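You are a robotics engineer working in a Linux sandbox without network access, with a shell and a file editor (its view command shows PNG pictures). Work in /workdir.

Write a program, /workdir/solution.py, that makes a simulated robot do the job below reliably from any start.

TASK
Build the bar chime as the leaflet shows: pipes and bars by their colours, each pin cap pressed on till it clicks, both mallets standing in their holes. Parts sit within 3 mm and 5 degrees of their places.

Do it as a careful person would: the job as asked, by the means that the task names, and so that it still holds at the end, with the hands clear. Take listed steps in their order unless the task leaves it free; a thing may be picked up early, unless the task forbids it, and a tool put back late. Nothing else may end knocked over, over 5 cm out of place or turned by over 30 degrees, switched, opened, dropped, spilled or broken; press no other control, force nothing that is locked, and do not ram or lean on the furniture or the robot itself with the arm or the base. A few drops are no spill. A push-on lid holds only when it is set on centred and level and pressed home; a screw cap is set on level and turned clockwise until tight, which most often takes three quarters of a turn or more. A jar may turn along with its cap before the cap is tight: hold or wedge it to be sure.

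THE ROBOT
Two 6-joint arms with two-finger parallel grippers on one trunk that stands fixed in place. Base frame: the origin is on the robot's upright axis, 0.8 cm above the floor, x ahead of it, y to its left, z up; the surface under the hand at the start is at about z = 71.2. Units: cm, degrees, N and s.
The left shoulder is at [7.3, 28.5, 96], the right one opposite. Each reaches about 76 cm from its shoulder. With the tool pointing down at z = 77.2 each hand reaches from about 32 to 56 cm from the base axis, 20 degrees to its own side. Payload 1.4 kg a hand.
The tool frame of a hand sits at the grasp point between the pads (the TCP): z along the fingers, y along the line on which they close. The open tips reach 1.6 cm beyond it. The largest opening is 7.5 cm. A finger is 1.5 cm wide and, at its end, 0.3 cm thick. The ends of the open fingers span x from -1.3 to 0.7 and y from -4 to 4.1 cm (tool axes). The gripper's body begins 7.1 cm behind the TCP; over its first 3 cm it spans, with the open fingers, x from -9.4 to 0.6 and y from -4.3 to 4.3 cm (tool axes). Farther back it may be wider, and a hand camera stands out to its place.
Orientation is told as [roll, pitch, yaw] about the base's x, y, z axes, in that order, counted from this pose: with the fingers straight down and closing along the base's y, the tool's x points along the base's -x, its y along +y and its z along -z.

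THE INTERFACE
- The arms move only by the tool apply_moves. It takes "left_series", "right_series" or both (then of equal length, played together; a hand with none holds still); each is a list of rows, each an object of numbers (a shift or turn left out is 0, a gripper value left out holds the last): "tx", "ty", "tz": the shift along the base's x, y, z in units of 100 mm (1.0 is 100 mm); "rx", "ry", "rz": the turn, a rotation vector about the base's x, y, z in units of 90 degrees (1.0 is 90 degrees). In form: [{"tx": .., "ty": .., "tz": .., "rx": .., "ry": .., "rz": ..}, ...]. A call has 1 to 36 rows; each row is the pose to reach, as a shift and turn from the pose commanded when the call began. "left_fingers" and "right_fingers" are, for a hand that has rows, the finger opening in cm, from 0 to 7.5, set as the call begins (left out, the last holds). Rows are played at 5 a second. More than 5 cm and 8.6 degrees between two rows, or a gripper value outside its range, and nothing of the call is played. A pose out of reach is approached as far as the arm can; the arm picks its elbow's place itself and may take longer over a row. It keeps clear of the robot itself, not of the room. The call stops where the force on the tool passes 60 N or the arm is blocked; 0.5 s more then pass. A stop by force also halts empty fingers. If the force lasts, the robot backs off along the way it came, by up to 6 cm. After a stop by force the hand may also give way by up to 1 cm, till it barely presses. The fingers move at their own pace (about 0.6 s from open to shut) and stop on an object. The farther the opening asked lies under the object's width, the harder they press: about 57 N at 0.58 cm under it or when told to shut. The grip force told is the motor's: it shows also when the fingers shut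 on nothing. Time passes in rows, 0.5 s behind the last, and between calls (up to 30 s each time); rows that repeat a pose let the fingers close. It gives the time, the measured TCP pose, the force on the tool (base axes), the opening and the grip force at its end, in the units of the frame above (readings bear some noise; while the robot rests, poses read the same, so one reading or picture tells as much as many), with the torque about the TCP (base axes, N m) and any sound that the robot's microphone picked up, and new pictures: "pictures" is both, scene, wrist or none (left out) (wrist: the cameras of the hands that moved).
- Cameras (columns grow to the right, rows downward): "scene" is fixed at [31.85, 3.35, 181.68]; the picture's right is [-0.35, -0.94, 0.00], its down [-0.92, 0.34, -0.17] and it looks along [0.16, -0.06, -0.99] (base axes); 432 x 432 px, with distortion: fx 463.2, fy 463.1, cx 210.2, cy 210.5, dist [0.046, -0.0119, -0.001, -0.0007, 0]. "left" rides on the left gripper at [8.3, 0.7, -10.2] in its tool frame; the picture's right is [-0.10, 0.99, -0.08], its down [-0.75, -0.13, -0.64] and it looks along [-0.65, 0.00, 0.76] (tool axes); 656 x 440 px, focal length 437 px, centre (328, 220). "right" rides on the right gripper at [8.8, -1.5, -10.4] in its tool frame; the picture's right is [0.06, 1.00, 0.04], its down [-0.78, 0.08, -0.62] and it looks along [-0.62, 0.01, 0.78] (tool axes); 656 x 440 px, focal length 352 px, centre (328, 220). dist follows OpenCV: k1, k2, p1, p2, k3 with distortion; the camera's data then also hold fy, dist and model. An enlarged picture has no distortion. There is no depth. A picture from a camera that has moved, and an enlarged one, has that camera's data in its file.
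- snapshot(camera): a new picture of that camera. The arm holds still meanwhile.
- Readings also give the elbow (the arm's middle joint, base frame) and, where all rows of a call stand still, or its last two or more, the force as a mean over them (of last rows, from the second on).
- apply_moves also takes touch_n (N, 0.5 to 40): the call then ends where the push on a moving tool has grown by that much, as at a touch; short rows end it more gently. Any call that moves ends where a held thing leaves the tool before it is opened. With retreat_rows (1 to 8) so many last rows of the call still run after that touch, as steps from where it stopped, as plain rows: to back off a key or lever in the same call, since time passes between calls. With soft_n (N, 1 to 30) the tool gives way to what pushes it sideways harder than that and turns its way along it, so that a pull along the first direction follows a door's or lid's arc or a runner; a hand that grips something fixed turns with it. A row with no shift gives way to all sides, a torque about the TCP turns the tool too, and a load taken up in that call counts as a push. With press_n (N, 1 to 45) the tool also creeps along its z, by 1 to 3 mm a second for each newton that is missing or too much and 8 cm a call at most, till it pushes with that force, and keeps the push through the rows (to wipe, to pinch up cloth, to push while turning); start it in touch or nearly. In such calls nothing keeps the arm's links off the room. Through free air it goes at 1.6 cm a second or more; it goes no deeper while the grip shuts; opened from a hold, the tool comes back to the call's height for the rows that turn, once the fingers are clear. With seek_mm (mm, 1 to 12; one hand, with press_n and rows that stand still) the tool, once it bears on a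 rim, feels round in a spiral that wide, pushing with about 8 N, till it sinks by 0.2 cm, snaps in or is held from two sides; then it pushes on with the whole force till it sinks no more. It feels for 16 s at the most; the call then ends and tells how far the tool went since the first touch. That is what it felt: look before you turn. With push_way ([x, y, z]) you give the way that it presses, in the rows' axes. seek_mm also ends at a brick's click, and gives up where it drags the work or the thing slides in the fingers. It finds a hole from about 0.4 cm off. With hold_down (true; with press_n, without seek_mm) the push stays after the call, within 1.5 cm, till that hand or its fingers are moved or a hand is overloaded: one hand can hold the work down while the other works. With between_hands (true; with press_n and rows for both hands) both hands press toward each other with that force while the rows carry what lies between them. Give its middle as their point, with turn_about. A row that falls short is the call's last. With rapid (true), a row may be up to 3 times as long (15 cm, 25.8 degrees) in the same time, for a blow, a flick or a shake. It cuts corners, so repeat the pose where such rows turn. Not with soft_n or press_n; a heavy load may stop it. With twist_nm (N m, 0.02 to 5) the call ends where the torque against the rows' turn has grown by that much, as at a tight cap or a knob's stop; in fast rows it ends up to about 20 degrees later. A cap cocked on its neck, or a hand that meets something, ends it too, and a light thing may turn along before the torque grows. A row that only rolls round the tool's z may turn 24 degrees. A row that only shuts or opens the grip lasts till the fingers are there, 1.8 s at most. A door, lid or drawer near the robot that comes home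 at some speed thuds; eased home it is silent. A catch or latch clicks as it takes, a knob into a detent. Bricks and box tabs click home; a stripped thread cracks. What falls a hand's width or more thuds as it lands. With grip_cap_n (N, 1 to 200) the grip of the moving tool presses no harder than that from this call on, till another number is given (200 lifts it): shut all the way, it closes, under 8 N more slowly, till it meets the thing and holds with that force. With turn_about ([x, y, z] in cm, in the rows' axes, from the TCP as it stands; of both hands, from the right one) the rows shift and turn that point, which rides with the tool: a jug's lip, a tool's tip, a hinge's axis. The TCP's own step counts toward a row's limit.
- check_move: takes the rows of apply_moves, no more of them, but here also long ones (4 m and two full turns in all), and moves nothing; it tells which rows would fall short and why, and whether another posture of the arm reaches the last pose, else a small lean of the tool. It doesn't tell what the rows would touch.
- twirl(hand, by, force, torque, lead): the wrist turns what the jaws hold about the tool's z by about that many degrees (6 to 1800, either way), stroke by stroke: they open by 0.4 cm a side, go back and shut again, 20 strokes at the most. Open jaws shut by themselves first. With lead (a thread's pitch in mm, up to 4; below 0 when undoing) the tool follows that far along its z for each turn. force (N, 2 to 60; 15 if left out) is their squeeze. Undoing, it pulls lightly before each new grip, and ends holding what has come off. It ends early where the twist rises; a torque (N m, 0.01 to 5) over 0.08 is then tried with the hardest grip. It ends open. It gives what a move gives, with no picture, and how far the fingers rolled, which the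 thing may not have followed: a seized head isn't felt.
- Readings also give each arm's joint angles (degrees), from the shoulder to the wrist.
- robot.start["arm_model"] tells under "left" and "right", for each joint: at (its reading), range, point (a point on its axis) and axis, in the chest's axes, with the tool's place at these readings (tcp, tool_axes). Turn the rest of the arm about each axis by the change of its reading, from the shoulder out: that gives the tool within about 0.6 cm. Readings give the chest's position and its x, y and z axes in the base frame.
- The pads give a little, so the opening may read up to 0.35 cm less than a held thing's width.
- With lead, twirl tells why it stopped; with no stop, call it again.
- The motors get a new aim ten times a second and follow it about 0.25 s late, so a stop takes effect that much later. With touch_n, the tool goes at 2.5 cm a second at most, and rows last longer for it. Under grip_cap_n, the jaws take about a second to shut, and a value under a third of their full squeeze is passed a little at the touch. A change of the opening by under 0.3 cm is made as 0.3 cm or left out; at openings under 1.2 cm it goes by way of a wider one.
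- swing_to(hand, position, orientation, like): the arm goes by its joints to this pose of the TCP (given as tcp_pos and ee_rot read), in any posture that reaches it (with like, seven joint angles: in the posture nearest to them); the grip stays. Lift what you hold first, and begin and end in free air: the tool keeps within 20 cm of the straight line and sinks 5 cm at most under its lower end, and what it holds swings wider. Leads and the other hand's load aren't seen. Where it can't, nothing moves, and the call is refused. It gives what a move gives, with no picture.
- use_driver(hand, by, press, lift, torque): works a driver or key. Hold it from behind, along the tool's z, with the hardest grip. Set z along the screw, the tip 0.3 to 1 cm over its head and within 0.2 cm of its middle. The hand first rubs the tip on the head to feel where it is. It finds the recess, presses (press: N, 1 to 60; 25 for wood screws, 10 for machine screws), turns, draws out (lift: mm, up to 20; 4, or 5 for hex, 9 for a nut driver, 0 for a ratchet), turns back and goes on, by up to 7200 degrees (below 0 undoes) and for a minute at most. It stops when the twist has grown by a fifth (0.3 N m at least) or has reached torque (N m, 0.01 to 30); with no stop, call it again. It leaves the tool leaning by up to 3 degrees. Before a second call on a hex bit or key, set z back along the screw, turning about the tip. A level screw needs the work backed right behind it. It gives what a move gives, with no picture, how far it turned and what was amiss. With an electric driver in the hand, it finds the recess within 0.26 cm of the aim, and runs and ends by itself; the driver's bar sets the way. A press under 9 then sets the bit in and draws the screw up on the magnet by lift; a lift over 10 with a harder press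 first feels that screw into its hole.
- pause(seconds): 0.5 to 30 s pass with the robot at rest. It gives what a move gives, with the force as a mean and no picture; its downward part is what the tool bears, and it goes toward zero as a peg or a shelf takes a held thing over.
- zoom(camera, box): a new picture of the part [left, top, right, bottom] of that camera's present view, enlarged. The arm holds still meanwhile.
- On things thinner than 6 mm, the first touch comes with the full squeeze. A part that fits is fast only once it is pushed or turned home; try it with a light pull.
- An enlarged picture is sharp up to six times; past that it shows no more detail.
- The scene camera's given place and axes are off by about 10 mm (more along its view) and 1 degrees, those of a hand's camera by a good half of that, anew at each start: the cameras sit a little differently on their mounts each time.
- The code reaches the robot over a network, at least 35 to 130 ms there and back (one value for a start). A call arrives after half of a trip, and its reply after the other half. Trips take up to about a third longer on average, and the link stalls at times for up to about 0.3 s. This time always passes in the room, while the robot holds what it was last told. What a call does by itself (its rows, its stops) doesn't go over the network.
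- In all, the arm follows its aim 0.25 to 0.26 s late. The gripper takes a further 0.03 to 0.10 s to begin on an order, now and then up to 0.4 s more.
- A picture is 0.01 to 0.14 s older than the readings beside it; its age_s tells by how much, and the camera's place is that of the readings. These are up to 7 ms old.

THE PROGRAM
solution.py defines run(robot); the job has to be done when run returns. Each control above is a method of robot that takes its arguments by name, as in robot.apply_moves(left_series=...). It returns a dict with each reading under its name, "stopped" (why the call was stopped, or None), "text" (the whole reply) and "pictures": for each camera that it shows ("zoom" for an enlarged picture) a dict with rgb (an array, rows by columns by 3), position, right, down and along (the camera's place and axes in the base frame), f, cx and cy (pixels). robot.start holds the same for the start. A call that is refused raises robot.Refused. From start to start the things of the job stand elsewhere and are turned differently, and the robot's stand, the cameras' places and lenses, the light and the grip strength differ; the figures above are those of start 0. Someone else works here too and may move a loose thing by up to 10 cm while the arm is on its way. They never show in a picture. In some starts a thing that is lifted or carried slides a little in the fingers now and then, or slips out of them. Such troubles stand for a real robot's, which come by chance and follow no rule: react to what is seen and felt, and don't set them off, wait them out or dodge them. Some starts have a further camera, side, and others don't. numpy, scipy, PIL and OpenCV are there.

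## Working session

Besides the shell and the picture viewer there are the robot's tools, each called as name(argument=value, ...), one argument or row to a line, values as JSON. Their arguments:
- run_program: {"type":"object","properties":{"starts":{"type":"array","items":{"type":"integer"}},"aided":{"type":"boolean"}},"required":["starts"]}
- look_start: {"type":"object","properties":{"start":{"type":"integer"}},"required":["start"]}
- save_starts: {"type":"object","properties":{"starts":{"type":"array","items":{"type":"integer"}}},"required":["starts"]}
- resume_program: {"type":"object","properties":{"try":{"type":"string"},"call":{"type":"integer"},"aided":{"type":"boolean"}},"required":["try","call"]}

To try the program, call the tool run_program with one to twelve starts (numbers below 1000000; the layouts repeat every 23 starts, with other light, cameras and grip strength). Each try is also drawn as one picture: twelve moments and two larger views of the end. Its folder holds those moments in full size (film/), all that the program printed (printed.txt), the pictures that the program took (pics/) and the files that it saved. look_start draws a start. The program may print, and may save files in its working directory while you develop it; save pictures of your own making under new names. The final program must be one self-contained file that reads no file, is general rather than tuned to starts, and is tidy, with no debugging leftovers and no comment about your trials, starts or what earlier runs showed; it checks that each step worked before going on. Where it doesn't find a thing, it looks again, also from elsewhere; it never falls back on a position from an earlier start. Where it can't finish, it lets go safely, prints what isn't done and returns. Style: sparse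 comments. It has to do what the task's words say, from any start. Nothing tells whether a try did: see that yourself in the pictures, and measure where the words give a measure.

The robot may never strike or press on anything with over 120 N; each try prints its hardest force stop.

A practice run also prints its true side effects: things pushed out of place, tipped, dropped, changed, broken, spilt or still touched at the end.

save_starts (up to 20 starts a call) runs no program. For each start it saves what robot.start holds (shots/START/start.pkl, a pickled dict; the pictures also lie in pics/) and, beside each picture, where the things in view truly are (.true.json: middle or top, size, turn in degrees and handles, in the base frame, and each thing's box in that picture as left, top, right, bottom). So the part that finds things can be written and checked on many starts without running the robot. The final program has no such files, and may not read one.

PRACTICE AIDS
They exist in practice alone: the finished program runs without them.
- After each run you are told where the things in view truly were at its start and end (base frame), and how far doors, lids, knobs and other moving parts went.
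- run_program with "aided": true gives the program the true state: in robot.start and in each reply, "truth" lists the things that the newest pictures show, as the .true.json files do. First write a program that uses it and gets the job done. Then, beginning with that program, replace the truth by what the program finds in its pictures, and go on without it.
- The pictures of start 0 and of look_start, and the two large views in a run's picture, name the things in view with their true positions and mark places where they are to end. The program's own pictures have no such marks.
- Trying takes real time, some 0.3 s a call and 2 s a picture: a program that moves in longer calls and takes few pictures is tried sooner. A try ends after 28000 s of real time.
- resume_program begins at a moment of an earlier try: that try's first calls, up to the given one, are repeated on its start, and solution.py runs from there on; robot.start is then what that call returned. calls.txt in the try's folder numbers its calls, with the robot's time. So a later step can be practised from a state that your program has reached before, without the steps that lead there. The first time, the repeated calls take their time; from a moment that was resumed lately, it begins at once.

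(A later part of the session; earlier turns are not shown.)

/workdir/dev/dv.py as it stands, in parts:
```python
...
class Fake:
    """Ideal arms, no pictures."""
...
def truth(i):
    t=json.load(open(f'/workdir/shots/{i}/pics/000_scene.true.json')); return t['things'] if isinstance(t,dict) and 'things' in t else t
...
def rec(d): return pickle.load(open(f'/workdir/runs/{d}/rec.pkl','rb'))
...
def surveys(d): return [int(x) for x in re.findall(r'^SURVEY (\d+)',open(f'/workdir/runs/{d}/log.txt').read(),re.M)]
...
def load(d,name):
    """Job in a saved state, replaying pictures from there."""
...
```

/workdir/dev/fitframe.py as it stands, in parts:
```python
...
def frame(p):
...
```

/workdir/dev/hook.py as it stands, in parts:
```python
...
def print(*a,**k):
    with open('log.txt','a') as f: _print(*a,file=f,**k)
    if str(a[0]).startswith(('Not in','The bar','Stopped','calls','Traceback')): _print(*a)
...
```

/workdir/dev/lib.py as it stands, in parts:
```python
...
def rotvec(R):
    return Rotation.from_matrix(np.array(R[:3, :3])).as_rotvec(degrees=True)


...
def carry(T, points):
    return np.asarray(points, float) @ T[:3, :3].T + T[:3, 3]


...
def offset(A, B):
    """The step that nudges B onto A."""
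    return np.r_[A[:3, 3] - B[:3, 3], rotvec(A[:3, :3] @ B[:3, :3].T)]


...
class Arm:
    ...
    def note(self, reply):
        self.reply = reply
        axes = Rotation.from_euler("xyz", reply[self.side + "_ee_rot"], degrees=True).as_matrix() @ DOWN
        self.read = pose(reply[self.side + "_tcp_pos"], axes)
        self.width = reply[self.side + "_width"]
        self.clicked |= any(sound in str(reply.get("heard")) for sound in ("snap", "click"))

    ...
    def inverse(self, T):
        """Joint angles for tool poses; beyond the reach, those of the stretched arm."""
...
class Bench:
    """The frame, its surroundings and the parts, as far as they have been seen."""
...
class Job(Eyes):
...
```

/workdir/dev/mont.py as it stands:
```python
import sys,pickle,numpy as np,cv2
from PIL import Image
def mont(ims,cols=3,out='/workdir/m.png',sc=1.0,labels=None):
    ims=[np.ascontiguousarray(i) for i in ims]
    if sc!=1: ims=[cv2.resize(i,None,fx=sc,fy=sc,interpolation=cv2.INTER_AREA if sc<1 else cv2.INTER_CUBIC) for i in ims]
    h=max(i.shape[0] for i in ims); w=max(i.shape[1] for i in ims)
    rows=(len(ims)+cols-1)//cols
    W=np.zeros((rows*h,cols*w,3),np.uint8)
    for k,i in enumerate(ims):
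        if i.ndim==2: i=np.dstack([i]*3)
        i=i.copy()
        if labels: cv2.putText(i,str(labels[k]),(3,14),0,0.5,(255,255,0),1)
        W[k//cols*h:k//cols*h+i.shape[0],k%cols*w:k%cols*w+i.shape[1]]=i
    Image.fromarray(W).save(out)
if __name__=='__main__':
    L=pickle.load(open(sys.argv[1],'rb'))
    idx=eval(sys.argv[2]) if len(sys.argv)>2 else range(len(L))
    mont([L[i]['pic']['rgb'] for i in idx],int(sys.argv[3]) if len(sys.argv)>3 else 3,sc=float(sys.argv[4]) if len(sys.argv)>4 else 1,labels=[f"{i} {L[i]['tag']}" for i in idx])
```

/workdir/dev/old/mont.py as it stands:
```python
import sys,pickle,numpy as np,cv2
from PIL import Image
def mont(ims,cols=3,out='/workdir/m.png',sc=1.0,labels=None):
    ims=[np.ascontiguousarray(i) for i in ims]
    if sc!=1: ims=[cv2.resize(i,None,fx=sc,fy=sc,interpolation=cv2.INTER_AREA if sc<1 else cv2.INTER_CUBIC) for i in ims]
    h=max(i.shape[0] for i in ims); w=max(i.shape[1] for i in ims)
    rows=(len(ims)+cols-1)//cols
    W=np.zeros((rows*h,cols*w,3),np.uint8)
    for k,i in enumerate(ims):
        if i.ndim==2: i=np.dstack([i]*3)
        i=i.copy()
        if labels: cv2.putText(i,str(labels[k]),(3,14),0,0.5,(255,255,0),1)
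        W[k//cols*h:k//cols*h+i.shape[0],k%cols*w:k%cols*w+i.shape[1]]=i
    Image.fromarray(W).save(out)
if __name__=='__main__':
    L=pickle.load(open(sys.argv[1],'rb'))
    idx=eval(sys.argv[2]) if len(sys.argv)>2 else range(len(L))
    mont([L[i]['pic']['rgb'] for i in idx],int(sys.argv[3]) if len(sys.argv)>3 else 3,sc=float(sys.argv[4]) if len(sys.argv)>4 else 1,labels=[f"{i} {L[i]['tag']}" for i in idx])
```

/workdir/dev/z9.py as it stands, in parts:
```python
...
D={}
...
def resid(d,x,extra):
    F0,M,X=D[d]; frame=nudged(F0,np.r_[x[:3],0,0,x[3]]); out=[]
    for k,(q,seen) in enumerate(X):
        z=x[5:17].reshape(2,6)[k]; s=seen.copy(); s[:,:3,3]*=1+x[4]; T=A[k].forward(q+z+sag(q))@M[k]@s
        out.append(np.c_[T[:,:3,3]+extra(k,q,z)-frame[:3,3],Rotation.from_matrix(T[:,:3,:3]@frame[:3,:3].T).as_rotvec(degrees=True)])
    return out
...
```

```bash
cd /workdir/dev; cat ../src/*.py > lib.py; timeout 500 python z9.py 2>&1 | head -150
```

```text
039_start103
  l [ 0.12 -0.66  0.23  0.8  -1.12  2.11] pitch 1.1 c [-0.09  0.08  0.09]
  r [-0.01 -0.36 -0.21  3.25  2.24  2.56] pitch 3.4 c [ 0.09 -0.08 -0.09]
       q3 54 tcp 62  w 0.97 [-0.05  0.    0.05]
       q3 56 tcp 62  w 0.77 [-0.32  0.17 -0.13]
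       q3 58 tcp 67  w 0.90 [-0.14  0.01  0.07]
       q3 60 tcp 64  w 0.91 [-0.12  0.08  0.14]
       q3 61 tcp 61  w 0.87 [-0.19  0.16  0.09]
       q3 63 tcp 61  w 0.92 [-0.11  0.12  0.17]
       q3 70 tcp 51  w 1.06 [ 0.08 -0.11  0.09]
       q3 74 tcp 54  w 0.99 [-0.01 -0.14  0.1 ]
       q3 85 tcp 50  w 0.98 [-0.03 -0.02  0.1 ]
       q3 89 tcp 50  w 1.03 [ 0.05 -0.1   0.06]
       q3 98 tcp 45  w 1.03 [ 0.04 -0.12 -0.01]
039_start98
  l [-1.31 -0.59  0.68  4.07 -2.75 -3.14] pitch 4.9 c [ 1.07 -0.22 -0.29]
       q3 60 tcp 46  w 0.72 [-0.58  0.14 -0.06]
       q3 62 tcp 51  w 0.79 [-0.42  0.11  0.02]
       q3 65 tcp 40  w 0.89 [-0.23  0.01 -0.13]
       q3 66 tcp 47  w 0.92 [-0.17  0.03  0.19]
       q3 70 tcp 44  w 0.92 [-0.17  0.02 -0.04]
       q3 75 tcp 50  w 0.93 [-0.14  0.03  0.12]
       q3 77 tcp 45  w 0.95 [-0.11  0.2   0.03]
       q3 77 tcp 42  w 0.95 [-0.09  0.04 -0.06]
       q3 83 tcp 37  w 0.98 [-0.04 -0.08 -0.11]
       q3 87 tcp 41  w 0.96 [-0.08 -0.07 -0.02]
       q3 95 tcp 35  w 1.01 [ 0.02  0.   -0.03]
  r [ 0.12 -0.22  0.63 -1.6   0.46 -1.9 ] pitch -0.5 c [-1.07  0.22  0.29]
039_start99
  l [-0.04 -0.74  1.03 -0.1   1.14 -0.83] pitch 0.9 c [-0.77 -0.05  0.06]
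  r [-0.58  0.04  0.82  3.61 -2.5  -2.28] pitch 5.2 c [ 0.77  0.05 -0.06]
       q3 54 tcp 65  w 0.89 [-0.25  0.08  0.11]
       q3 61 tcp 54  w 0.84 [-0.35  0.05 -0.16]
       q3 81 tcp 57  w 1.04 [ 0.08 -0.1   0.15]
       q3 91 tcp 53  w 0.98 [-0.04 -0.06  0.04]
       q3 98 tcp 40  w 1.01 [ 0.01 -0.17 -0.02]
040_start100
  l [-0.84 -0.54  0.76 -0.53 -2.03 -0.57] pitch 0.4 c [ 0.73 -0.05 -0.02]
  r [-0.19 -0.59  0.35 -3.74  0.05  2.77] pitch -3.3 c [-0.73  0.05  0.02]
       q3 49 tcp 55  w 1.20 [-0.27 -0.02 -0.04]
       q3 50 tcp 61  w 1.23 [-0.32 -0.03  0.03]
       q3 50 tcp 56  w 1.19 [-0.26  0.03 -0.01]
       q3 53 tcp 65  w 1.24 [-0.32  0.03  0.03]
       q3 55 tcp 57  w 1.17 [-0.23 -0.01  0.04]
       q3 58 tcp 57  w 1.13 [-0.17 -0.05  0.02]
       q3 59 tcp 53  w 1.14 [-0.19  0.    0.01]
       q3 63 tcp 55  w 1.17 [-0.23  0.09  0.01]
040_start120
  l [-0.73 -0.44  0.68  1.69 -1.77  2.98] pitch 2.6 c [0.01 0.03 0.07]
       q3 59 tcp 58  w 0.87 [-0.15  0.02 -0.09]
       q3 59 tcp 48  w 0.89 [-0.13 -0.03 -0.01]
       q3 61 tcp 53  w 0.88 [-0.14 -0.07  0.01]
       q3 63 tcp 52  w 0.84 [-0.17 -0.09 -0.07]
       q3 86 tcp 45  w 0.93 [-0.08 -0.1  -0.02]
       q3 89 tcp 47  w 0.90 [-0.11 -0.08 -0.02]
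  r [-0.58 -0.63  0.32  2.48 -0.53 -0.96] pitch 2.9 c [-0.01 -0.03 -0.07]
       q3 48 tcp 67  w 0.77 [-0.28 -0.01 -0.  ]
       q3 49 tcp 59  w 0.70 [-0.36  0.16 -0.09]
       q3 52 tcp 61  w 0.79 [-0.26  0.08 -0.  ]
       q3 53 tcp 56  w 0.87 [-0.16  0.05 -0.04]
       q3 53 tcp 59  w 0.80 [-0.24  0.09 -0.01]
       q3 56 tcp 63  w 0.79 [-0.25  0.06 -0.03]
       q3 56 tcp 58  w 0.81 [-0.22  0.13 -0.04]
       q3 59 tcp 55  w 0.85 [-0.18  0.16  0.02]
       q3 59 tcp 60  w 0.86 [-0.17  0.05  0.03]
       q3 63 tcp 57  w 0.88 [-0.15  0.08 -0.02]
       q3 64 tcp 65  w 0.81 [-0.22  0.12 -0.05]
042_start16
  l [ 0.53 -0.59 -0.27 -0.24  0.61 -0.12] pitch -0.4 c [-0.94  0.2   0.52]
  r [-0.47 -0.65 -1.9   7.22 -1.03  2.81] pitch 5.4 c [ 0.94 -0.2  -0.52]
       q3 52 tcp 57  w 0.76 [-0.53  0.13 -0.22]
       q3 56 tcp 57  w 0.93 [-0.16  0.03 -0.16]
       q3 57 tcp 64  w 0.97 [-0.07 -0.06 -0.14]
       q3 58 tcp 60  w 0.80 [-0.44  0.04 -0.13]
       q3 59 tcp 59  w 0.83 [-0.39  0.04 -0.15]
       q3 61 tcp 55  w 0.92 [-0.18 -0.05 -0.24]
       q3 64 tcp 55  w 0.98 [-0.03 -0.12 -0.11]
       q3 82 tcp 57  w 0.91 [-0.21 -0.16 -0.06]
042_start17
  l [ 0.25 -0.66  1.46  0.24 -0.23  0.22] pitch 1.7 c [-1.02 -0.29  0.14]
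  r [ 0.59 -0.42  1.75  6.12  1.91 -1.14] pitch 8.1 c [ 1.02  0.29 -0.14]
       q3 51 tcp 59  w 0.24 [-2.59  0.17  0.05]
       q3 51 tcp 58  w 0.33 [-2.29  0.1  -0.22]
       q3 55 tcp 57  w 0.45 [-1.88  0.07 -0.02]
       q3 58 tcp 59  w 0.55 [-1.56  0.05 -0.01]
       q3 58 tcp 61  w 0.40 [-2.07  0.09  0.09]
       q3 59 tcp 64  w 0.53 [-1.61 -0.04  0.11]
       q3 62 tcp 56  w 0.58 [-1.44  0.03  0.05]
       q3 63 tcp 59  w 0.68 [-1.1  -0.05  0.04]
```

```bash
cd /workdir/dev; cat dv.py; python - <<'E'
import pickle,numpy as np
np.set_printoptions(precision=2,suppress=True,linewidth=200)
import glob
for f in ['/workdir/runs/042_start17/start.pkl','/workdir/runs/042_start16/start.pkl']:
    S=pickle.load(open(f,'rb'))
    print(f, list(S.keys()))
    for s in ('left','right'):
        m=S['arm_model'][s]; print(s,{k:np.array(v).tolist() for k,v in m.items()})
        print(S[s+'_tcp_pos'],S[s+'_ee_rot'],S[s+'_joint angles'],S[s+'_elbow'])
E
```

```text
from lib import *
import lib,pickle,time,json,sys
from mont import mont
np.set_printoptions(precision=2,suppress=True,linewidth=190)
def draw(v,Es,sc=1,corner=(0,0),size=None):
    corner=np.array(corner,float); size=tuple(int(x) for x in (v.size*sc if size is None else size))
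    im=np.clip(cv2.warpAffine(v.rgb,np.c_[np.eye(2)*sc,-corner*sc],size,flags=cv2.INTER_CUBIC),0,255).astype(np.uint8)
    for E in Es:
        if E.view is not v: continue
        if not hasattr(E,'weight'): E.match(2)
        ok=(E.weight>.25)&(np.abs(E.errors())<1.5)
        for p,o in zip(E.pixels(),ok):
            cv2.circle(im,tuple(int(x) for x in np.round((p-corner)*sc*16)),10,(0,255,255) if o else (255,0,255),-1,cv2.LINE_AA,4)
    return im
def crop(v,Es,p,half=100,sc=3):
    return draw(v,Es,sc,v.project(p)-half/sc,(2*half,2*half))
from PIL import Image
import glob
import functools
@functools.cache
def files(d):
    L=pickle.load(open(d+'/rec.pkl','rb')); P=[(k,c) for k,l in enumerate(L) for c in sorted(l[2]['pictures'])]
    return dict(zip(P,sorted(glob.glob(d+'/pics/*.png'),key=lambda f:(int(f.split('/')[-1].split('_')[0]),f))))
class Replay:
    class Refused(Exception): pass
    def __init__(s,d):
        s.d=d; s.log=pickle.load(open(d+'/rec.pkl','rb')); s.k=0; s.start=s.get()
    def get(s):
        r=dict(s.log[s.k][2]); r['pictures']={c:{**p,'rgb':np.array(Image.open(files(s.d)[s.k,c]).convert('RGB'))} for c,p in r['pictures'].items()}; s.k+=1; return r
    def __getattr__(s,name):
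        def f(**kw):
            if name=='apply_moves':
                if s.k<len(s.log) and s.log[s.k][0]==name: return s.get()
                return next(l[2] for l in s.log[s.k-1::-1] if 'left_tcp_pos' in l[2])
            while s.log[s.k][0]=='apply_moves': print('skip',s.k); s.k+=1
            return s.get()
        return f
class Fake:
    """Ideal arms, no pictures."""
    class Refused(Exception): pass
    def __init__(s,i): s.start=pickle.load(open(f'/workdir/shots/{i}/start.pkl','rb')); s.rows=0
def fake_play(a,reads,fingers=None,**o):
    for A,B in zip([a.aim]+reads,reads):
        d=offset(B,A); assert np.linalg.norm(d[:3])<5 and np.linalg.norm(d[3:])<8.6,d
    a.robot.rows+=len(reads); a.aim=a.read=reads[-1]; a.width=fingers or a.width
def truth(i):
    t=json.load(open(f'/workdir/shots/{i}/pics/000_scene.true.json')); return t['things'] if isinstance(t,dict) and 'things' in t else t
def true_job(i):
    O=pickle.load(open('/workdir/dev/cal7.pkl','rb'))[i]
    J=Job(Fake(i))
    for a in J.arms: a.fold()
    J.set_bench(O['F'],O['s']); B=J.bench; B.unseen=[]; ms=list(B.mallets); cs=list(B.caps)
    for t in truth(i):
        n=t['name']; m=np.array(t['centre'],float)
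        if 'pipe' in n: p=B.pipes[COLOURS.index(n.split()[0])]; p.T=pose((*m[:2],B.mat_z+p.length))
        elif 'bar' in n: p=B.bars[COLOURS.index(n.split()[0])]; p.T=pose((*m[:2],B.mat_z+RAIL*B.s+p.length),turn((0,0,t['yaw']+90)))
        elif 'mallet' in n: p=ms.pop(); p.T=pose((*m[:2],B.mat_z+p.length))
        elif 'cap' in n: p=cs.pop(); p.T=pose((*m[:2],B.mat_z+p.length-MAT*B.s*(B.off_mat(m)>0)))
    for p,xy in zip(cs,((-27,-28),(-28,-36),(-26.5,-33),(-26.5,-40))): p.T=pose(carry(B.T,(*xy,-9.12*B.s+p.length)))
    for p,s in zip(sorted(B.caps,key=lambda p:-p.T[1,3])+sorted(B.mallets,key=lambda p:-p.T[1,3]),B.pins+B.holes): p.seat=s
    return J
import re,functools,os
@functools.cache
def rec(d): return pickle.load(open(f'/workdir/runs/{d}/rec.pkl','rb'))
def pic(d,k):
    (c,p),=rec(d)[k][2]['pictures'].items(); return View({**p,'rgb':np.array(Image.open(files('/workdir/runs/'+d)[k,c]).convert('RGB'))})
def surveys(d): return [int(x) for x in re.findall(r'^SURVEY (\d+)',open(f'/workdir/runs/{d}/log.txt').read(),re.M)]
def numbered(d,kind): return sorted(int(f.split('_')[-1][:-4]) for f in glob.glob(f'/workdir/runs/{d}/{kind}_*.pkl'))
def load(d,name):
    """Job in a saved state, replaying pictures from there."""
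    S=pickle.load(open(f'/workdir/runs/{d}/{name}.pkl','rb')); R=Replay('/workdir/runs/'+d); R.k=S.get('k',S['call']+1)
    if 'arm_model' not in R.start or 'left' not in R.start['pictures']: R.start=pickle.load(open(sorted(glob.glob('/workdir/runs/*_'+d.split('_')[1]+'/start.pkl'))[0],'rb'))
    J=Job(R); J.set_bench(S['F'],S['s']); J.scene=S['scene']; J.bench.unseen=[]
    for p,v in zip(J.bench.parts,S['parts']): p.T,p.done,p.seat=v
    last=next(l[2] for l in R.log[R.k-1::-1] if 'left_tcp_pos' in l[2])
    for i,(a,v) in enumerate(zip(J.arms,S['arms'])):
        a.zero,a.mount,a.aim,a.hold,k=v; a.load=None if k is None else J.bench.parts[k]; a.note(last)
        if 'reads' in S: a.read,a.width=S['reads'][i]
    return J,S
def mosaic(d,n):
    J,S=load(d,f'st_{n}'); k=n
    while not(rec(d)[k][0]=='snapshot' and rec(d)[k][1]['camera']=='scene'): k-=1
    e=k+1
    while e<=n and rec(d)[e][0]=='zoom' and rec(d)[e][1]['camera']=='scene': e+=1
    v=pic(d,k); v.sharpen([pic(d,j) for j in range(k+1,e)]); v.T=J.scene
    return J,v
def flat(v,B,Es=(),cell=.09,xr=(-37,11),yr=(-52,46),z=None):
    xs,ys=np.meshgrid(np.arange(xr[1],xr[0],-cell),np.arange(yr[1],yr[0],-cell),indexing='ij'); z=B.mat_z+1 if z is None else z
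    im=np.clip(v.sample(v.project(carry(B.T,np.stack([xs,ys,0*xs+z-B.deck_z],-1)))),0,255).astype(np.uint8)
    for E in Es:
        if not len(E.points): continue
        P=carry(inv(B.T),v.on_level(E.pixels(),z))
        for p in P: cv2.circle(im,(int((yr[1]-p[1])/cell*16),int((xr[1]-p[0])/cell*16)),6,(255,0,255),-1,cv2.LINE_AA,4)
    return im
def mosaics(pat='*'):
    for f in sorted(glob.glob(f'/workdir/dev/ms/{pat}.pkl')):
        D,F,s,done=pickle.load(open(f,'rb')); v=View.__new__(View); v.__dict__=D; v.gain=1.; v.rgb=v.rgb.astype(np.float32); B=Bench(F,s); B.unseen=[]
        for k,T in done.items(): B.parts[k].T=T; B.parts[k].done=True
        yield f.split('/')[-1][:-4],v,B
def los(sel=lambda tag,k:True):
    for tag,D,S,H in pickle.load(open('/workdir/dev/los.pkl','rb')):
        if not sel(tag,S['part']): continue
        v=View.__new__(View); v.__dict__=D; v.gain=1.; v.rgb=v.rgb.astype(np.float32); B=Bench(S['F'],S['s']); B.unseen=[]
        for p,x in zip(B.parts,S['parts']): p.T,p.done,p.seat=x
        yield tag,v,B,B.parts[S['part']],[Body(hand_solids(w),T) for T,w in H]
/workdir/runs/042_start17/start.pkl ['stopped', 'text', 'time_s', 'left_tcp_pos', 'left_ee_rot', 'left_force', 'left_torque', 'left_width', 'left_grasp_force', 'left_joint angles', 'left_elbow', 'right_tcp_pos', 'right_ee_rot', 'right_force', 'right_torque', 'right_width', 'right_grasp_force', 'right_joint angles', 'right_elbow', 'chest position', 'chest axes', 'pictures', 'arm_model']
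left {'at': [45.83, 21.0, 0.0, 74.05, 84.74, 90.09, 45.73], 'range': [[-148.0, 173.0], [-88.0, 118.0], [0.0, 0.0], [2.0, 175.0], [-88.0, 88.0], [2.0, 178.0], [-118.0, 118.0]], 'point': [[6.0, 30.0, -4.09], [7.39, 28.56, 0.0], [7.39, 28.56, 0.0], [13.99, 21.78, 24.65], [31.36, 3.89, 28.46], [34.13, 1.04, 21.08], [31.39, 3.87, 17.53]], 'axis': [[0.0, 0.0, -1.0], [0.7172, 0.6968, 0.0], [0.0, 0.0, 0.0], [0.7172, 0.6968, 0.0], [0.7172, 0.6968, 0.0], [0.6968, -0.7172, 0.0036], [-0.0036, 0.0015, 1.0]], 'slides': [False, False, False, False, False, False, False], 'tcp': [27.04, 3.86, 4.42], 'tool_axes': [[-1.0, 0.0017, -0.0036], [0.0017, 1.0, -0.0015], [0.0036, -0.0015, -1.0]]}
[27.04, 3.85, 100.41] [-0.1, -0.2, -0.1] [45.8, 21.0, 0.0, 74.1, 84.7, 90.1, 45.7] [14.02, 21.81, 120.59]
right {'at': [25.07, 5.67, 0.0, 93.93, 80.57, 89.62, 25.18], 'range': [[-148.0, 173.0], [-88.0, 118.0], [0.0, 0.0], [2.0, 175.0], [-88.0, 88.0], [2.0, 178.0], [-118.0, 118.0]], 'point': [[6.0, -30.0, -4.09], [7.81, -29.15, 0.0], [7.81, -29.15, 0.0], [10.17, -28.04, 26.27], [32.96, -17.38, 28.1], [36.52, -15.72, 20.69], [32.92, -17.38, 17.17]], 'axis': [[0.0, 0.0, 1.0], [-0.4238, 0.9058, 0.0], [0.0, 0.0, 0.0], [-0.4238, 0.9058, 0.0], [-0.4238, 0.9058, 0.0], [-0.9058, -0.4238, 0.0031], [-0.0056, 0.0048, -1.0]], 'slides': [False, False, False, False, False, False, False], 'tcp': [28.45, -17.31, 4.1], 'tool_axes': [[-1.0, 0.0018, 0.0056], [0.0018, 1.0, 0.0048], [-0.0056, 0.0048, -1.0]]}
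[28.44, -17.34, 100.1] [0.3, 0.3, -0.1] [25.1, 5.7, 0.0, 93.9, 80.6, 89.6, 25.2] [10.2, -27.98, 122.3]
/workdir/runs/042_start16/start.pkl ['stopped', 'text', 'time_s', 'left_tcp_pos', 'left_ee_rot', 'left_force', 'left_torque', 'left_width', 'left_grasp_force', 'left_joint angles', 'left_elbow', 'right_tcp_pos', 'right_ee_rot', 'right_force', 'right_torque', 'right_width', 'right_grasp_force', 'right_joint angles', 'right_elbow', 'chest position', 'chest axes', 'pictures', 'arm_model']
left {'at': [49.18, 27.97, 0.0, 65.92, 85.95, 89.61, 49.1], 'range': [[-148.0, 173.0], [-88.0, 118.0], [0.0, 0.0], [2.0, 175.0], [-88.0, 88.0], [2.0, 178.0], [-118.0, 118.0]], 'point': [[6.0, 30.0, -4.09], [7.31, 28.48, 0.0], [7.31, 28.48, 0.0], [15.4, 19.12, 23.32], [31.64, 0.31, 27.64], [34.24, -2.69, 20.25], [31.65, 0.27, 16.71]], 'axis': [[0.0, 0.0, -1.0], [0.7567, 0.6537, 0.0], [0.0, 0.0, 0.0], [0.7567, 0.6537, 0.0], [0.7567, 0.6537, 0.0], [0.6537, -0.7567, 0.0029], [0.0033, 0.0066, 1.0]], 'slides': [False, False, False, False, False, False, False], 'tcp': [27.21, 0.19, 3.63], 'tool_axes': [[-1.0, 0.0014, 0.0033], [0.0014, 1.0, -0.0066], [-0.0033, -0.0066, -1.0]]}
[27.22, 0.2, 99.63] [-0.4, 0.2, -0.1] [49.2, 28.0, 0.0, 65.9, 86.0, 89.6, 49.1] [15.39, 19.1, 119.29]
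right {'at': [3.62, -2.19, 0.0, 96.86, 84.74, 89.63, 3.65], 'range': [[-148.0, 173.0], [-88.0, 118.0], [0.0, 0.0], [2.0, 175.0], [-88.0, 88.0], [2.0, 178.0], [-118.0, 118.0]], 'point': [[6.0, -30.0, -4.09], [8.0, -29.87, 0.0], [8.0, -29.87, 0.0], [6.99, -29.94, 26.38], [31.84, -28.36, 30.37], [35.86, -28.11, 23.01], [31.96, -28.34, 19.44]], 'axis': [[0.0, 0.0, 1.0], [-0.0631, 0.998, 0.0], [0.0, 0.0, 0.0], [-0.0631, 0.998, 0.0], [-0.0631, 0.998, 0.0], [-0.998, -0.0631, -0.0103], [0.0099, 0.0071, -0.9999]], 'slides': [False, False, False, False, False, False, False], 'tcp': [27.69, -28.24, 6.3], 'tool_axes': [[-1.0, 0.0007, -0.0099], [0.0006, 1.0, 0.0071], [0.0099, 0.0071, -0.9999]]}
[27.71, -28.24, 102.31] [0.4, -0.6, 0.0] [3.6, -2.2, 0.0, 96.9, 84.7, 89.6, 3.7] [6.99, -29.92, 122.38]
```

```bash
cd /workdir/dev; cat > a1.py <<'E'
from dv import *
A=Job(Fake(0)).arms
d='042_start17'
L=rec(d); a=A[1]; rows=[]
for k,l in enumerate(L):
    r=l[2]
    if 'right_tcp_pos' in r:
        a.note(r); q=np.delete(r['right_joint angles'],2); rows.append((k,*q,*(a.inverse(a.read)-q),*r['chest position']))
rows=np.array(rows); i=np.argsort(rows[:,3]); print(rows[i][::40])
R=pickle.load(open(f'z8_{d}.pkl','rb'))
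for n,k,j,read,T,sh,c,M,o in sorted(R,key=lambda r:(r[1],A[r[1]].inverse(r[3])[2])):
    if sh>.6 and k==1: print(n,'lr'[k],'HO'[j],A[k].inverse(read).round(),read[:3,3].round(),'%.2f'%sh,'model',offset(T,M).round(1),'read',offset(T,read).round(1))
E
python a1.py
```

```text
[[ 461.     40.6    67.6    18.6    67.4   110.2    22.3     0.03    0.79   -1.56    0.82    0.05    0.03    0.01   -0.     96.01]
 [ 369.     37.5    52.1    49.4    47.     98.4    23.7    -0.04    0.14   -0.12    0.1     0.01   -0.03    0.01   -0.     96.01]
 [ 690.     40.7    49.     53.2    43.3    87.1    -0.9    -0.04   -0.      0.05   -0.01    0.01    0.04    0.01   -0.     96.01]
 [ 805.     62.6    31.8    55.1    55.9   100.8    23.5     0.05    0.01   -0.03    0.01    0.05    0.07    0.01   -0.     96.01]
 [ 708.     39.8    47.8    56.3    39.5    87.7     1.3    -0.03   -0.01   -0.01   -0.04    0.03   -0.04    0.01   -0.     96.01]
 [ 170.     33.6    52.5    58.8    26.     65.8   -28.6    -0.06    0.09   -0.16    0.07   -0.01   -0.08    0.01   -0.     96.01]
 [ 896.     30.6    37.2    62.4    20.2    89.9     2.7    -0.02    0.08   -0.02    0.02   -0.05    0.04    0.01   -0.     96.01]
 [ 738.     36.6    45.3    68.4    30.7    92.      9.6     0.01    0.07   -0.17    0.06   -0.02    0.01    0.01   -0.     96.01]
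 [1066.     30.8    35.3    77.6     5.5    88.5     3.4     0.      0.05   -0.03    0.01   -0.05   -0.04    0.01   -0.     96.01]
 [1024.     30.7    35.1    77.9     4.2    88.4     3.5    -0.      0.02    0.03   -0.05    0.05    0.      0.01   -0.     96.01]
 [ 361.     54.     39.6    93.5    21.8    69.9   -45.2    -0.03    0.01   -0.06    0.04    0.03    0.03    0.01   -0.     96.01]
 [ 234.    -28.5   -25.4   107.5    64.6    88.      0.9     0.19    0.01   -0.04   -0.01    0.05    0.09    0.01   -0.     96.01]
 [  48.    -28.8   -26.4   108.4    72.3    90.4     0.5    -0.05    0.02    0.03   -0.05   -0.06   -0.      0.01   -0.     96.01]
 [ 248.     -9.5   -10.9   112.3    61.5    40.    -77.3     0.11   -0.03    0.06   -0.14    0.      0.21    0.01   -0.     96.01]
 [ 589.    -15.4   -19.    117.7    71.5    39.6   -86.1     0.02    0.02    0.05   -0.05   -0.02    0.02    0.01   -0.     96.01]
 [ 136.    -35.7   -17.8   124.9    72.7    39.9   -99.1    -0.01    0.07   -0.05    0.07   -0.     -0.11    0.01   -0.     96.01]
 [  68.     30.4   -29.1   142.3    13.6    65.7   -19.9    -0.05    0.1    -0.02    0.07   -0.06   -0.09    0.01   -0.     96.01]
 [ 689.      5.9     8.    148.6    -8.8    84.     -7.9     0.09    0.03   -0.03   -0.02   -0.      0.04    0.01   -0.     96.01]]
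183 r H [ 32.  54.  51.  41.  68. -36.] [54.  4. 89.] 0.85 model [-1.8  0.3  0.2 -0.4  0.3  0.3] read [-3.7 -2.9 -2.1 -6.6  6.5 -0.8]
515 r H [38. 52. 51. 46. 98. 24.] [52.  4. 90.] 0.71 model [-1.6  0.4 -0.  -0.1  0.5  0.2] read [-3.4 -3.3 -2.  -7.3  6.5 -0.6]
693 r H [41. 49. 55. 42. 87. -1.] [49.  8. 90.] 0.68 model [-1.2  0.3  0.2 -0.2  0.5  0.1] read [-2.8 -3.4 -1.9 -7.6  5.9 -0.8]
329 r H [ 43.  50.  58.  36. 103.  27.] [50.  8. 90.] 0.81 model [-1.   0.3  0.1  0.1  0.2  0.1] read [-2.4 -3.5 -2.1 -7.7  5.7 -0.9]
161 r H [ 34.  51.  58.  29.  65. -31.] [53.  8. 90.] 0.77 model [-1.4  0.3  0.2 -0.3  0.2  0.1] read [-2.9 -2.9 -2.5 -6.8  6.1 -1.2]
115 r H [44. 51. 59. 17. 78. -9.] [50. 16. 92.] 0.81 model [-1.   0.2  0.2 -0.2  0.2  0.2] read [-1.8 -3.2 -3.1 -7.8  5.3 -1.5]
730 r H [38. 45. 62. 39. 92. 10.] [50.  4. 91.] 0.74 model [-0.9  0.2  0.1  0.3 -0.2  0.1] read [-2.7 -3.4 -1.9 -6.8  5.7 -0.9]
660 r H [45. 46. 63. 30. 89.  3.] [47. 12. 91.] 0.69 model [-0.6  0.1  0.2 -0.1  0.1  0. ] read [-1.7 -3.6 -2.3 -7.9  5.  -1.2]
306 r O [ 16.  10. 109.  21.  49. -44.] [ 45. -10.  97.] 0.87 model [ 0.5 -0.2  0.2 -0.1 -0.2 -0.2] read [-1.8 -2.2 -2.1 -4.1  6.9 -1.6]
240 r O [ -9. -11. 112.  61.  40. -77.] [ 35. -25. 102.] 0.88 model [ 0.3 -0.3 -0.  -0.2 -0.  -0.1] read [-2.5 -0.8 -1.4 -0.7  7.5 -0.9]
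284 r O [ 11.   1. 114.  28.  46. -50.] [ 42. -14.  98.] 0.88 model [ 0.5 -0.2  0.2 -0.1 -0.2 -0.3] read [-2.  -2.  -2.  -3.5  7.  -1.6]
262 r O [  4.  -7. 115.  41.  44. -59.] [ 38. -18. 101.] 0.87 model [ 0.4 -0.2  0.1 -0.1 -0.2 -0.2] read [-2.2 -1.5 -1.8 -2.4  7.3 -1.4]
92 r O [ 26. -22. 121.  36.  65. -27.] [ 32. -12. 103.] 0.86 model [ 0.2 -0.   0.2  0.2 -0.1 -0.1] read [-1.9 -2.3 -2.3 -5.1  6.3 -1.5]
138 r O [-36. -18. 125.  73.  40. -99.] [ 28. -34.  98.] 0.67 model [ 0.1 -0.2 -0.  -0.2  0.3 -0.1] read [-2.7  0.9 -0.7  2.7  6.9 -0.4]
675 r O [-11. -32. 131.  54.  43. -63.] [ 29. -25. 100.] 0.66 model [ 0.5 -0.3  0.2 -0.3  0.5 -0.4] read [-2.3 -0.6 -1.6 -0.7  8.1 -1.5]
617 r O [ 20. -44. 139.  36.  58. -29.] [ 26. -16. 101.] 0.79 model [ 0.4 -0.2  0.2  0.5  0.4 -0.4] read [-1.6 -2.  -2.5 -4.   7.2 -2. ]
70 r O [ 30. -29. 142.  14.  66. -20.] [ 29. -10.  98.] 0.79 model [ 0.3 -0.1  0.   0.3  0.1 -0.1] read [-1.4 -2.4 -2.8 -5.5  6.  -1.9]
638 r O [ 50. -35. 142.  15.  88.   1.] [25. -7. 99.] 0.64 model [ 0.2 -0.1  0.1  0.1  0.5 -0.4] read [-0.7 -3.  -3.  -7.7  4.6 -2.2]
745 r O [  7. -40. 143.  28.  58. -29.] [ 30. -20.  99.] 0.70 model [ 0.2 -0.2  0.2 -0.3 -0.1 -0.4] read [-2.2 -1.5 -2.4 -3.2  7.4 -2. ]
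```

```bash
cd /workdir/dev; cat > a2.py <<'E'
from dv import *
A=Job(Fake(0)).arms
for f in sorted(glob.glob('z8_*.pkl')):
    d=f[3:-4]; R=pickle.load(open(f,'rb')); S=pickle.load(open(f'/workdir/runs/{d}/st_{surveys(d)[0]}.pkl','rb'))
    print(d,'F',S['F'][:3,3],'yaw %.1f'%rotvec(S['F'])[2],'s %.3f'%S['s'])
    for k in (0,1):
        E=np.array([offset(r[4],r[3]) for r in R if r[1]==k and r[5]>.6]); print('   ','lr'[k],S['arms'][k][0],'mean',E.mean(0),'sd',E.std(0))
E
python a2.py; ls ../runs/042_start17 | grep -v -E '^(o[0-9]|si_|lo_|st_)' ; ls ../shots | tr '\n' ' '; cat ../runs/042_start17/printed.txt | head -20
```

```text
039_start103 F [50.67 17.28 80.17] yaw 30.3 s 0.977
    l [-0.02 -0.8   0.14  1.11 -1.11  2.09] mean [-0.77 -0.27 -0.14 -1.59  1.72  1.42] sd [0.19 0.24 0.18 0.69 0.48 0.51]
    r [-0.14 -0.06 -0.06  2.81  1.94  2.25] mean [-0.85 -1.05 -1.07 -2.53  4.15 -2.82] sd [0.24 0.32 0.3  0.72 1.01 0.29]
039_start98 F [45.94 29.98 82.22] yaw 35.6 s 1.021
    l [-2.97 -0.68  0.8   4.13 -2.49 -2.87] mean [-2.32  1.69 -0.54 -1.73  5.09 -0.2 ] sd [0.31 0.59 0.5  1.63 0.69 0.37]
    r [ 2.14 -0.54 -0.17 -0.58  0.24 -1.91] mean [-0.77  0.9   0.11 -0.82 -1.52  3.21] sd [0.42 0.44 0.17 0.27 0.22 0.13]
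039_start99 F [51.7  27.25 81.  ] yaw 10.1 s 1.043
    l [ 1.26 -0.81  0.43  0.68  1.02 -0.96] mean [-0.75 -0.63 -0.28  1.32  1.17 -1.95] sd [0.15 0.12 0.08 0.45 0.24 0.22]
    r [-1.87  0.03  0.66  3.73 -2.42 -2.24] mean [-0.96 -1.55 -1.68 -2.21  4.15  1.12] sd [0.49 0.61 0.39 1.88 0.38 0.25]
040_start100 F [55.47  8.04 80.47] yaw 5.4 s 1.043
    l [-2.57 -0.51 -0.25  0.39 -2.09 -0.93] mean [ 0.19  1.18 -0.01 -1.24  0.62  1.03] sd [0.22 0.52 0.26 0.5  1.03 0.32]
    r [ 1.14 -0.57 -0.56 -2.99  0.02  2.63] mean [ 0.4   1.1   0.62  2.05 -1.34 -0.71] sd [0.56 0.75 0.23 1.41 0.5  0.6 ]
040_start120 F [54.79  6.57 81.89] yaw 11.9 s 1.049
    l [-1.   -0.36 -0.19  2.43 -1.95  2.73] mean [-1.1   0.13 -0.42 -2.42  4.03  2.13] sd [0.14 0.38 0.26 0.99 0.56 0.58]
    r [-0.72 -0.49 -0.44  3.09 -0.65 -1.14] mean [-0.82 -0.95 -0.59 -1.39  2.72  0.47] sd [0.15 0.37 0.34 1.28 0.28 0.23]
042_start16 F [53.8   4.59 80.86] yaw 7.5 s 0.989
    l [ 2.01 -0.69 -0.45  0.05  0.61 -0.34] mean [-0.43 -0.92  0.09  0.58 -0.24 -2.01] sd [0.36 0.48 0.07 0.16 0.15 0.2 ]
    r [-2.54 -0.35  0.09  4.97 -1.25  2.43] mean [-1.37 -1.65 -1.04  0.86  6.64 -3.69] sd [0.44 1.39 0.61 2.57 0.69 0.31]
042_start17 F [50.32 11.07 81.76] yaw 11.9 s 0.980
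    l [ 1.86 -0.61 -0.17  1.7  -0.35  0.06] mean [-1.05 -1.17 -0.07 -0.18  1.87 -1.82] sd [0.38 0.19 0.15 0.91 0.35 0.14]
    r [-1.24 -0.33  0.76  7.05  1.74 -1.33] mean [-2.25 -2.3  -2.12 -4.89  6.41 -1.32] sd [0.69 1.15 0.55 2.92 0.9  0.51]
calls.txt
film
film.png
log.txt
pics
printed.txt
rec.pkl
solution.py
start.pkl
0 1 10 11 2 3 4 5 6 7 8 9 Traceback (most recent call last):
  File "solution.py", line 2116, in run
    try: main(REC)
         ~~~~^^^^^
  File "solution.py", line 2194, in main
    _run(robot)
    ~~~~^^^^^^^
  File "solution.py", line 2080, in run
    job.build()
    ~~~~~~~~~^^
  File "solution.py", line 2056, in build
    self.place_next(look_first=k == 0)
    ~~~~~~~~~~~~~~~^^^^^^^^^^^^^^^^^^^
  File "solution.py", line 2045, in place_next
    if self.advance():
       ~~~~~~~~~~~~^^
  File "solution.py", line 2153, in <lambda>
    old=getattr(cls,name); setattr(cls,name,lambda *a,**k:f(old,*a,**k))
                                                          ~^^^^^^^^^^^^
  File "solution.py", line 2192, in _
```

```bash
cd /workdir/dev; cat > a3.py <<'E'
from dv import *
import z9
from z9 import *
for d in sys.argv[1:]:
    X=D[d][2]; res=lambda x:resid(d,x,lambda k,q,z:0)
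    def err(x):
        R=res(x)
        for r in R: r[:,0]*=.02
        return np.r_[np.vstack(R).__truediv__(W).ravel(),x[5:17]/3]
    x=least_squares(err,np.zeros(17),loss='soft_l1',f_scale=2).x; print(d,x)
    R=[r for r in pickle.load(open(f'z8_{d}.pkl','rb')) if r[5]>.64]; E=[list(e) for e in res(x)]
    for n,k,j,read,T,sh,c,M,o in R:
        print(n,'lr'[k],'HO'[j],A[k].inverse(read).round(),read[:3,3].round(),-E[k].pop(0).round(1),'t %.0f'%next(l[2]['time_s'] for l in rec(d)[n::-1] if 'time_s' in l[2]))
E
python a3.py 042_start17 042_start16
```

```text
042_start17 [-0.57  1.65 -0.53  2.13 -0.01 -0.06 -0.54  0.92  0.63 -0.22  0.35  1.3  -0.29  1.79  5.87  2.02 -0.89]
70 l H [10. 23. 94. 36. 88. -6.] [49. 22. 91.] [-0.9 -0.  -0.   0.  -0.2  0. ] t 123
70 r O [ 30. -29. 142.  14.  66. -20.] [ 29. -10.  98.] [ 1.6  0.2 -0.   0.3 -0.  -0.1] t 123
92 l H [  9.  20. 104.  21.  68. -30.] [50. 19. 91.] [-0.9 -0.  -0.   0.2 -0.2 -0. ] t 166
92 r O [ 26. -22. 121.  36.  65. -27.] [ 32. -12. 103.] [ 1.4  0.2  0.1  0.2 -0.2 -0. ] t 166
115 r H [44. 51. 59. 17. 78. -9.] [50. 16. 92.] [ 0.3  0.   0.1 -0.3  0.2  0.3] t 214
115 l O [-18. -37. 137.  50.  59. -44.] [27. 31. 97.] [-0.9  0.1  0.1  0.  -0.1  0.2] t 214
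138 l H [ 17.  32.  89.  26.  64. -37.] [52. 11. 89.] [-0.9 -0.   0.   0.3 -0.3  0. ] t 266
138 r O [-36. -18. 125.  73.  40. -99.] [ 28. -34.  98.] [ 1.6  0.  -0.1 -0.  -0.1 -0.3] t 266
161 r H [ 34.  51.  58.  29.  65. -31.] [53.  8. 90.] [-0.2  0.1  0.1 -0.3  0.1  0.2] t 318
161 l O [-31. -25. 123.  70.  51. -73.] [ 27.  34. 100.] [-1.1 -0.1  0.  -0.   0.   0.1] t 318
183 r H [ 32.  54.  51.  41.  68. -36.] [54.  4. 89.] [-0.7  0.1  0.  -0.3  0.3  0.3] t 361
183 l O [-17. -30. 126.  61.  54. -56.] [ 28.  30. 100.] [-1.   0.1  0.1  0.1 -0.1  0.2] t 361
240 l H [ 9. 43. 68. 58. 94. 22.] [51. 23. 88.] [-0.9 -0.1  0.  -0.1  0.   0. ] t 476
240 r O [ -9. -11. 112.  61.  40. -77.] [ 35. -25. 102.] [ 1.7 -0.1 -0.   0.  -0.3 -0.2] t 476
262 l H [13. 49. 58. 63. 95. 27.] [52. 19. 88.] [-1.   0.1 -0.1  0.  -0.   0.1] t 515
262 r O [  4.  -7. 115.  41.  44. -59.] [ 38. -18. 101.] [ 1.8 -0.1  0.1  0.1 -0.4 -0.3] t 515
284 l H [20. 44. 66. 60. 96. 33.] [49. 14. 88.] [-1.  -0.  -0.   0.1 -0.1 -0. ] t 555
284 r O [ 11.   1. 114.  28.  46. -50.] [ 42. -14.  98.] [ 1.9 -0.1  0.1  0.  -0.4 -0.3] t 555
306 l H [ 23.  52.  51.  60. 101.  35.] [54. 11. 88.] [-1.   0.1  0.  -0.2 -0.1  0. ] t 596
306 r O [ 16.  10. 109.  21.  49. -44.] [ 45. -10.  97.] [ 1.9 -0.1  0.1  0.  -0.3 -0.2] t 596
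329 r H [ 43.  50.  58.  36. 103.  27.] [50.  8. 90.] [ 0.3  0.1 -0.   0.   0.4  0.2] t 643
329 l O [-45. -23. 129.  74.  41. -92.] [25. 35. 98.] [-1.  -0.2  0.  -0.3 -0.2 -0.2] t 643
370 l O [-32. -31. 134.  62.  43. -72.] [26. 31. 98.] [-0.8 -0.  -0.  -0.3 -0.1  0.1] t 726
515 r H [38. 52. 51. 46. 98. 24.] [52.  4. 90.] [-0.5  0.1 -0.2 -0.2  0.7  0.3] t 1023
515 l O [-32. -32. 134.  62.  43. -71.] [26. 31. 98.] [-0.8 -0.  -0.1 -0.3 -0.1  0.1] t 1023
578 l H [14. 38. 75. 65. 90. -3.] [44. 21. 89.] [-0.9 -0.1 -0.  -0.  -0.2  0.1] t 1143
617 l H [18. 43. 66. 69. 90.  2.] [46. 17. 89.] [-0.9  0.   0.  -0.2  0.2  0.2] t 1225
617 r O [ 20. -44. 139.  36.  58. -29.] [ 26. -16. 101.] [ 1.7 -0.   0.1  0.5  0.3 -0.3] t 1225
638 l H [ 24.  19. 108.  20.  94.   6.] [46. 13. 89.] [-0.8 -0.  -0.  -0.   0.3 -0.1] t 1269
638 r O [ 50. -35. 142.  15.  88.   1.] [25. -7. 99.] [ 1.6 -0.1 -0.3 -0.1  0.5 -0.3] t 1269
660 r H [45. 46. 63. 30. 89.  3.] [47. 12. 91.] [ 0.7 -0.   0.  -0.2  0.2  0.2] t 1320
660 l O [-33. -30. 138.  58.  43. -74.] [26. 32. 96.] [-1.  -0.2 -0.  -0.   0.1 -0.3] t 1320
675 l H [26. 47. 59. 62. 90. -0.] [48.  9. 89.] [-1.   0.  -0.1  0.3  0.  -0. ] t 1359
675 r O [-11. -32. 131.  54.  43. -63.] [ 29. -25. 100.] [ 1.8 -0.2 -0.2 -0.2  0.3 -0.4] t 1359
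693 r H [41. 49. 55. 42. 87. -1.] [49.  8. 90.] [-0.1  0.1 -0.  -0.3  0.6  0.2] t 1406
693 l O [-17. -36. 142.  45.  48. -52.] [28. 28. 96.] [-0.9  0.1  0.   0.2  0.1  0.2] t 1406
730 r H [38. 45. 62. 39. 92. 10.] [50.  4. 91.] [ 0.4  0.   0.   0.3 -0.   0.2] t 1492
745 l H [33. 46. 62. 46. 91.  0.] [50.  2. 89.] [-1.  -0.   0.1  0.4 -0.  -0.2] t 1530
745 r O [  7. -40. 143.  28.  58. -29.] [ 30. -20.  99.] [ 1.7 -0.1  0.  -0.3 -0.2 -0.3] t 1530
042_start16 [-0.45  1.52 -0.34  1.84 -0.01  0.29 -0.62  0.29 -0.74  0.58 -0.15 -0.44 -0.57  1.14  4.14 -1.12  2.68]
73 l O [-44. -33. 128.  74.  50. -74.] [22. 35. 99.] [-1.  -0.2  0.2 -0.4 -0.2 -0.2] t 119
98 r H [ 41.  52.  57.  20.  82. -12.] [53. 13. 91.] [ 1.  -0.1 -0.   0.2 -0.3  0. ] t 164
98 l O [-26. -14. 139.  37.  43. -64.] [32. 32. 92.] [-0.9  0.  -0.  -0.1 -0.   0.1] t 164
121 l H [ 20.  37.  83.  25.  71. -24.] [54.  8. 89.] [-1.   0.   0.   0.2 -0.3 -0. ] t 215
121 r O [  7. -40. 149.  26.  60. -34.] [ 29. -21.  95.] [ 1.2  0.1  0.2  0.3 -0.2 -0. ] t 215
144 r H [ 32.  52.  58.  32.  69. -34.] [55.  5. 89.] [ 0.6  0.   0.  -0.  -0.2  0.1] t 264
144 l O [-28. -28. 142.  49.  43. -66.] [27. 31. 94.] [-0.9  0.1  0.1 -0.2 -0.   0.2] t 264
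166 r H [ 31.  51.  59.  34.  78. -23.] [56.  1. 88.] [ 0.7  0.  -0.   0.1 -0.2  0.2] t 310
166 l O [ -3. -28. 129.  50.  60. -40.] [29. 25. 99.] [-0.9  0.1  0.   0.  -0.   0.1] t 310
188 r H [ 27.  40.  82.  13.  83. -12.] [56. -3. 88.] [ 1.2 -0.   0.   0.  -0.1  0. ] t 357
225 l H [17. 49. 59. 63. 94. 26.] [51. 16. 87.] [-1.  -0.  -0.1 -0.  -0.2 -0. ] t 414
225 r O [-15. -25. 127.  59.  44. -74.] [ 30. -27. 100.] [ 1.   0.  -0.   0.   0.1  0. ] t 414
247 l H [22. 46. 65. 54. 99. 31.] [51. 12. 87.] [-1.1 -0.1 -0.  -0.  -0.2 -0.1] t 454
247 r O [ -0. -18. 129.  35.  49. -54.] [ 35. -22.  98.] [ 1.4 -0.2  0.  -0.1 -0.1 -0.3] t 454
269 l H [ 26.  54.  52.  60. 100.  35.] [52.  8. 86.] [-1.1  0.  -0.   0.  -0.2 -0.1] t 493
269 r O [  8.  -6. 126.  21.  53. -46.] [ 40. -18.  96.] [ 1.4 -0.2  0.  -0.  -0.  -0.2] t 493
291 l H [ 31.  55.  51.  55. 105.  39.] [52.  4. 86.] [-1.1  0.  -0.   0.  -0.2 -0.2] t 536
291 r O [ 12.   5. 120.  13.  55. -42.] [ 44. -15.  94.] [ 1.5 -0.2  0.   0.  -0.1 -0.3] t 536
314 r H [ 35.  54.  52.  46. 102.  21.] [53.  1. 88.] [ 0.5  0.1 -0.1  0.1  0.2  0.2] t 582
314 l O [-14. -35. 138.  47.  49. -48.] [28. 27. 97.] [-0.9  0.1  0.  -0.1 -0.1  0.1] t 582
336 r H [ 31.  49.  61.  42. 100.  17.] [54. -3. 88.] [ 1.  -0.1 -0.1 -0.1  0.3 -0. ] t 624
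336 l O [  1. -37. 141.  37.  57. -33.] [29. 23. 97.] [-0.8  0.1 -0.  -0.1 -0.1  0. ] t 624
373 l H [19. 41. 71. 57. 89. -1.] [48. 15. 88.] [-1.  -0.1  0.1 -0.1 -0.3 -0.2] t 680
395 l H [24. 26. 99. 22. 91.  3.] [48. 11. 88.] [-1.   0.  -0.   0.1  0.2 -0.1] t 732
395 r O [ -36.  -22.  124.   82.   43. -105.] [ 25. -33.  99.] [ 1.   0.4 -0.1  0.2  0.6  0.2] t 732
416 l H [27. 45. 65. 52. 91.  7.] [50.  7. 88.] [-1.   0.   0.   0.2 -0.  -0.1] t 779
416 r O [ 25. -34. 146.  16.  73. -19.] [ 30. -15.  96.] [ 1.3  0.   0.1  0.5  0.3 -0.1] t 779
448 r H [38. 51. 56. 43. 90. -4.] [50.  5. 89.] [ 0.9 -0.  -0.  -0.   0.2  0.1] t 854
448 l O [ -3. -34. 145.  32.  55. -36.] [29. 24. 95.] [-0.8 -0.1 -0.2 -0.2  0.4 -0. ] t 854
472 r H [35. 46. 64. 39. 96.  7.] [51.  1. 89.] [ 1.1 -0.1  0.   0.1  0.1 -0. ] t 906
472 l O [ 10. -33. 145.  24.  63. -25.] [30. 20. 95.] [-0.7  0.1 -0.1 -0.2  0.1  0.2] t 906
487 l H [34. 56. 46. 53. 89.  1.] [52. -1. 88.] [-1.1  0.1 -0.   0.3 -0.2 -0. ] t 943
487 r O [-30. -34. 136.  61.  44. -78.] [ 26. -31.  97.] [ 0.8  0.2 -0.   0.   0.5  0.2] t 943
```

save_starts(
  starts=[16,17,98,99,100,103,120],
)

```text
shots/16: start.pkl, pics/000_scene.true.json, pics/000_right.true.json, pics/000_left.true.json, pics/000_side.true.json
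shots/17: start.pkl, pics/000_scene.true.json, pics/000_right.true.json, pics/000_left.true.json, pics/000_side.true.json
shots/98: start.pkl, pics/000_scene.true.json, pics/000_right.true.json, pics/000_left.true.json
shots/99: start.pkl, pics/000_scene.true.json, pics/000_right.true.json, pics/000_left.true.json
shots/100: start.pkl, pics/000_scene.true.json, pics/000_right.true.json, pics/000_left.true.json, pics/000_side.true.json
shots/103: start.pkl, pics/000_scene.true.json, pics/000_right.true.json, pics/000_left.true.json, pics/000_side.true.json
shots/120: start.pkl, pics/000_scene.true.json, pics/000_right.true.json, pics/000_left.true.json, pics/000_side.true.json
```

```bash
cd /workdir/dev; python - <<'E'
from dv import *
for d in ['042_start16','042_start17','039_start98','039_start99','040_start100','039_start103','040_start120']:
    i=int(d.split('start')[1]); S=pickle.load(open(f'/workdir/runs/{d}/st_{surveys(d)[0]}.pkl','rb'))
    B=Bench(S['F'],S['s'])
    for t in truth(i):
        if not any(w in t['name'] for w in ('pipe','bar','cap','mallet')) or 'frame' in t['name']: print(i,{k:v for k,v in t.items() if k!='box'})
    print('   mine',S['F'][:3,3],rotvec(S['F'])[2].round(1),S['s'], carry(B.frame.T,(B.frame.high+B.frame.low)/2) if hasattr(B.frame,'high') else '')
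E
```

```text
   mine [53.8   4.59 80.86] 7.5 0.9893838101015527 [53.8   4.59 78.58]
   mine [50.32 11.07 81.76] 11.9 0.9799599852053846 [50.32 11.07 79.5 ]
   mine [45.94 29.98 82.22] 35.6 1.0212737195734396 [45.94 29.98 79.87]
   mine [51.7  27.25 81.  ] 10.1 1.0432955959367665 [51.7  27.25 78.6 ]
   mine [55.47  8.04 80.47] 5.4 1.0426882444125436 [55.47  8.04 78.07]
   mine [50.67 17.28 80.17] 30.3 0.9772698375050943 [50.67 17.28 77.92]
   mine [54.79  6.57 81.89] 11.9 1.049283822749262 [54.79  6.57 79.47]
```

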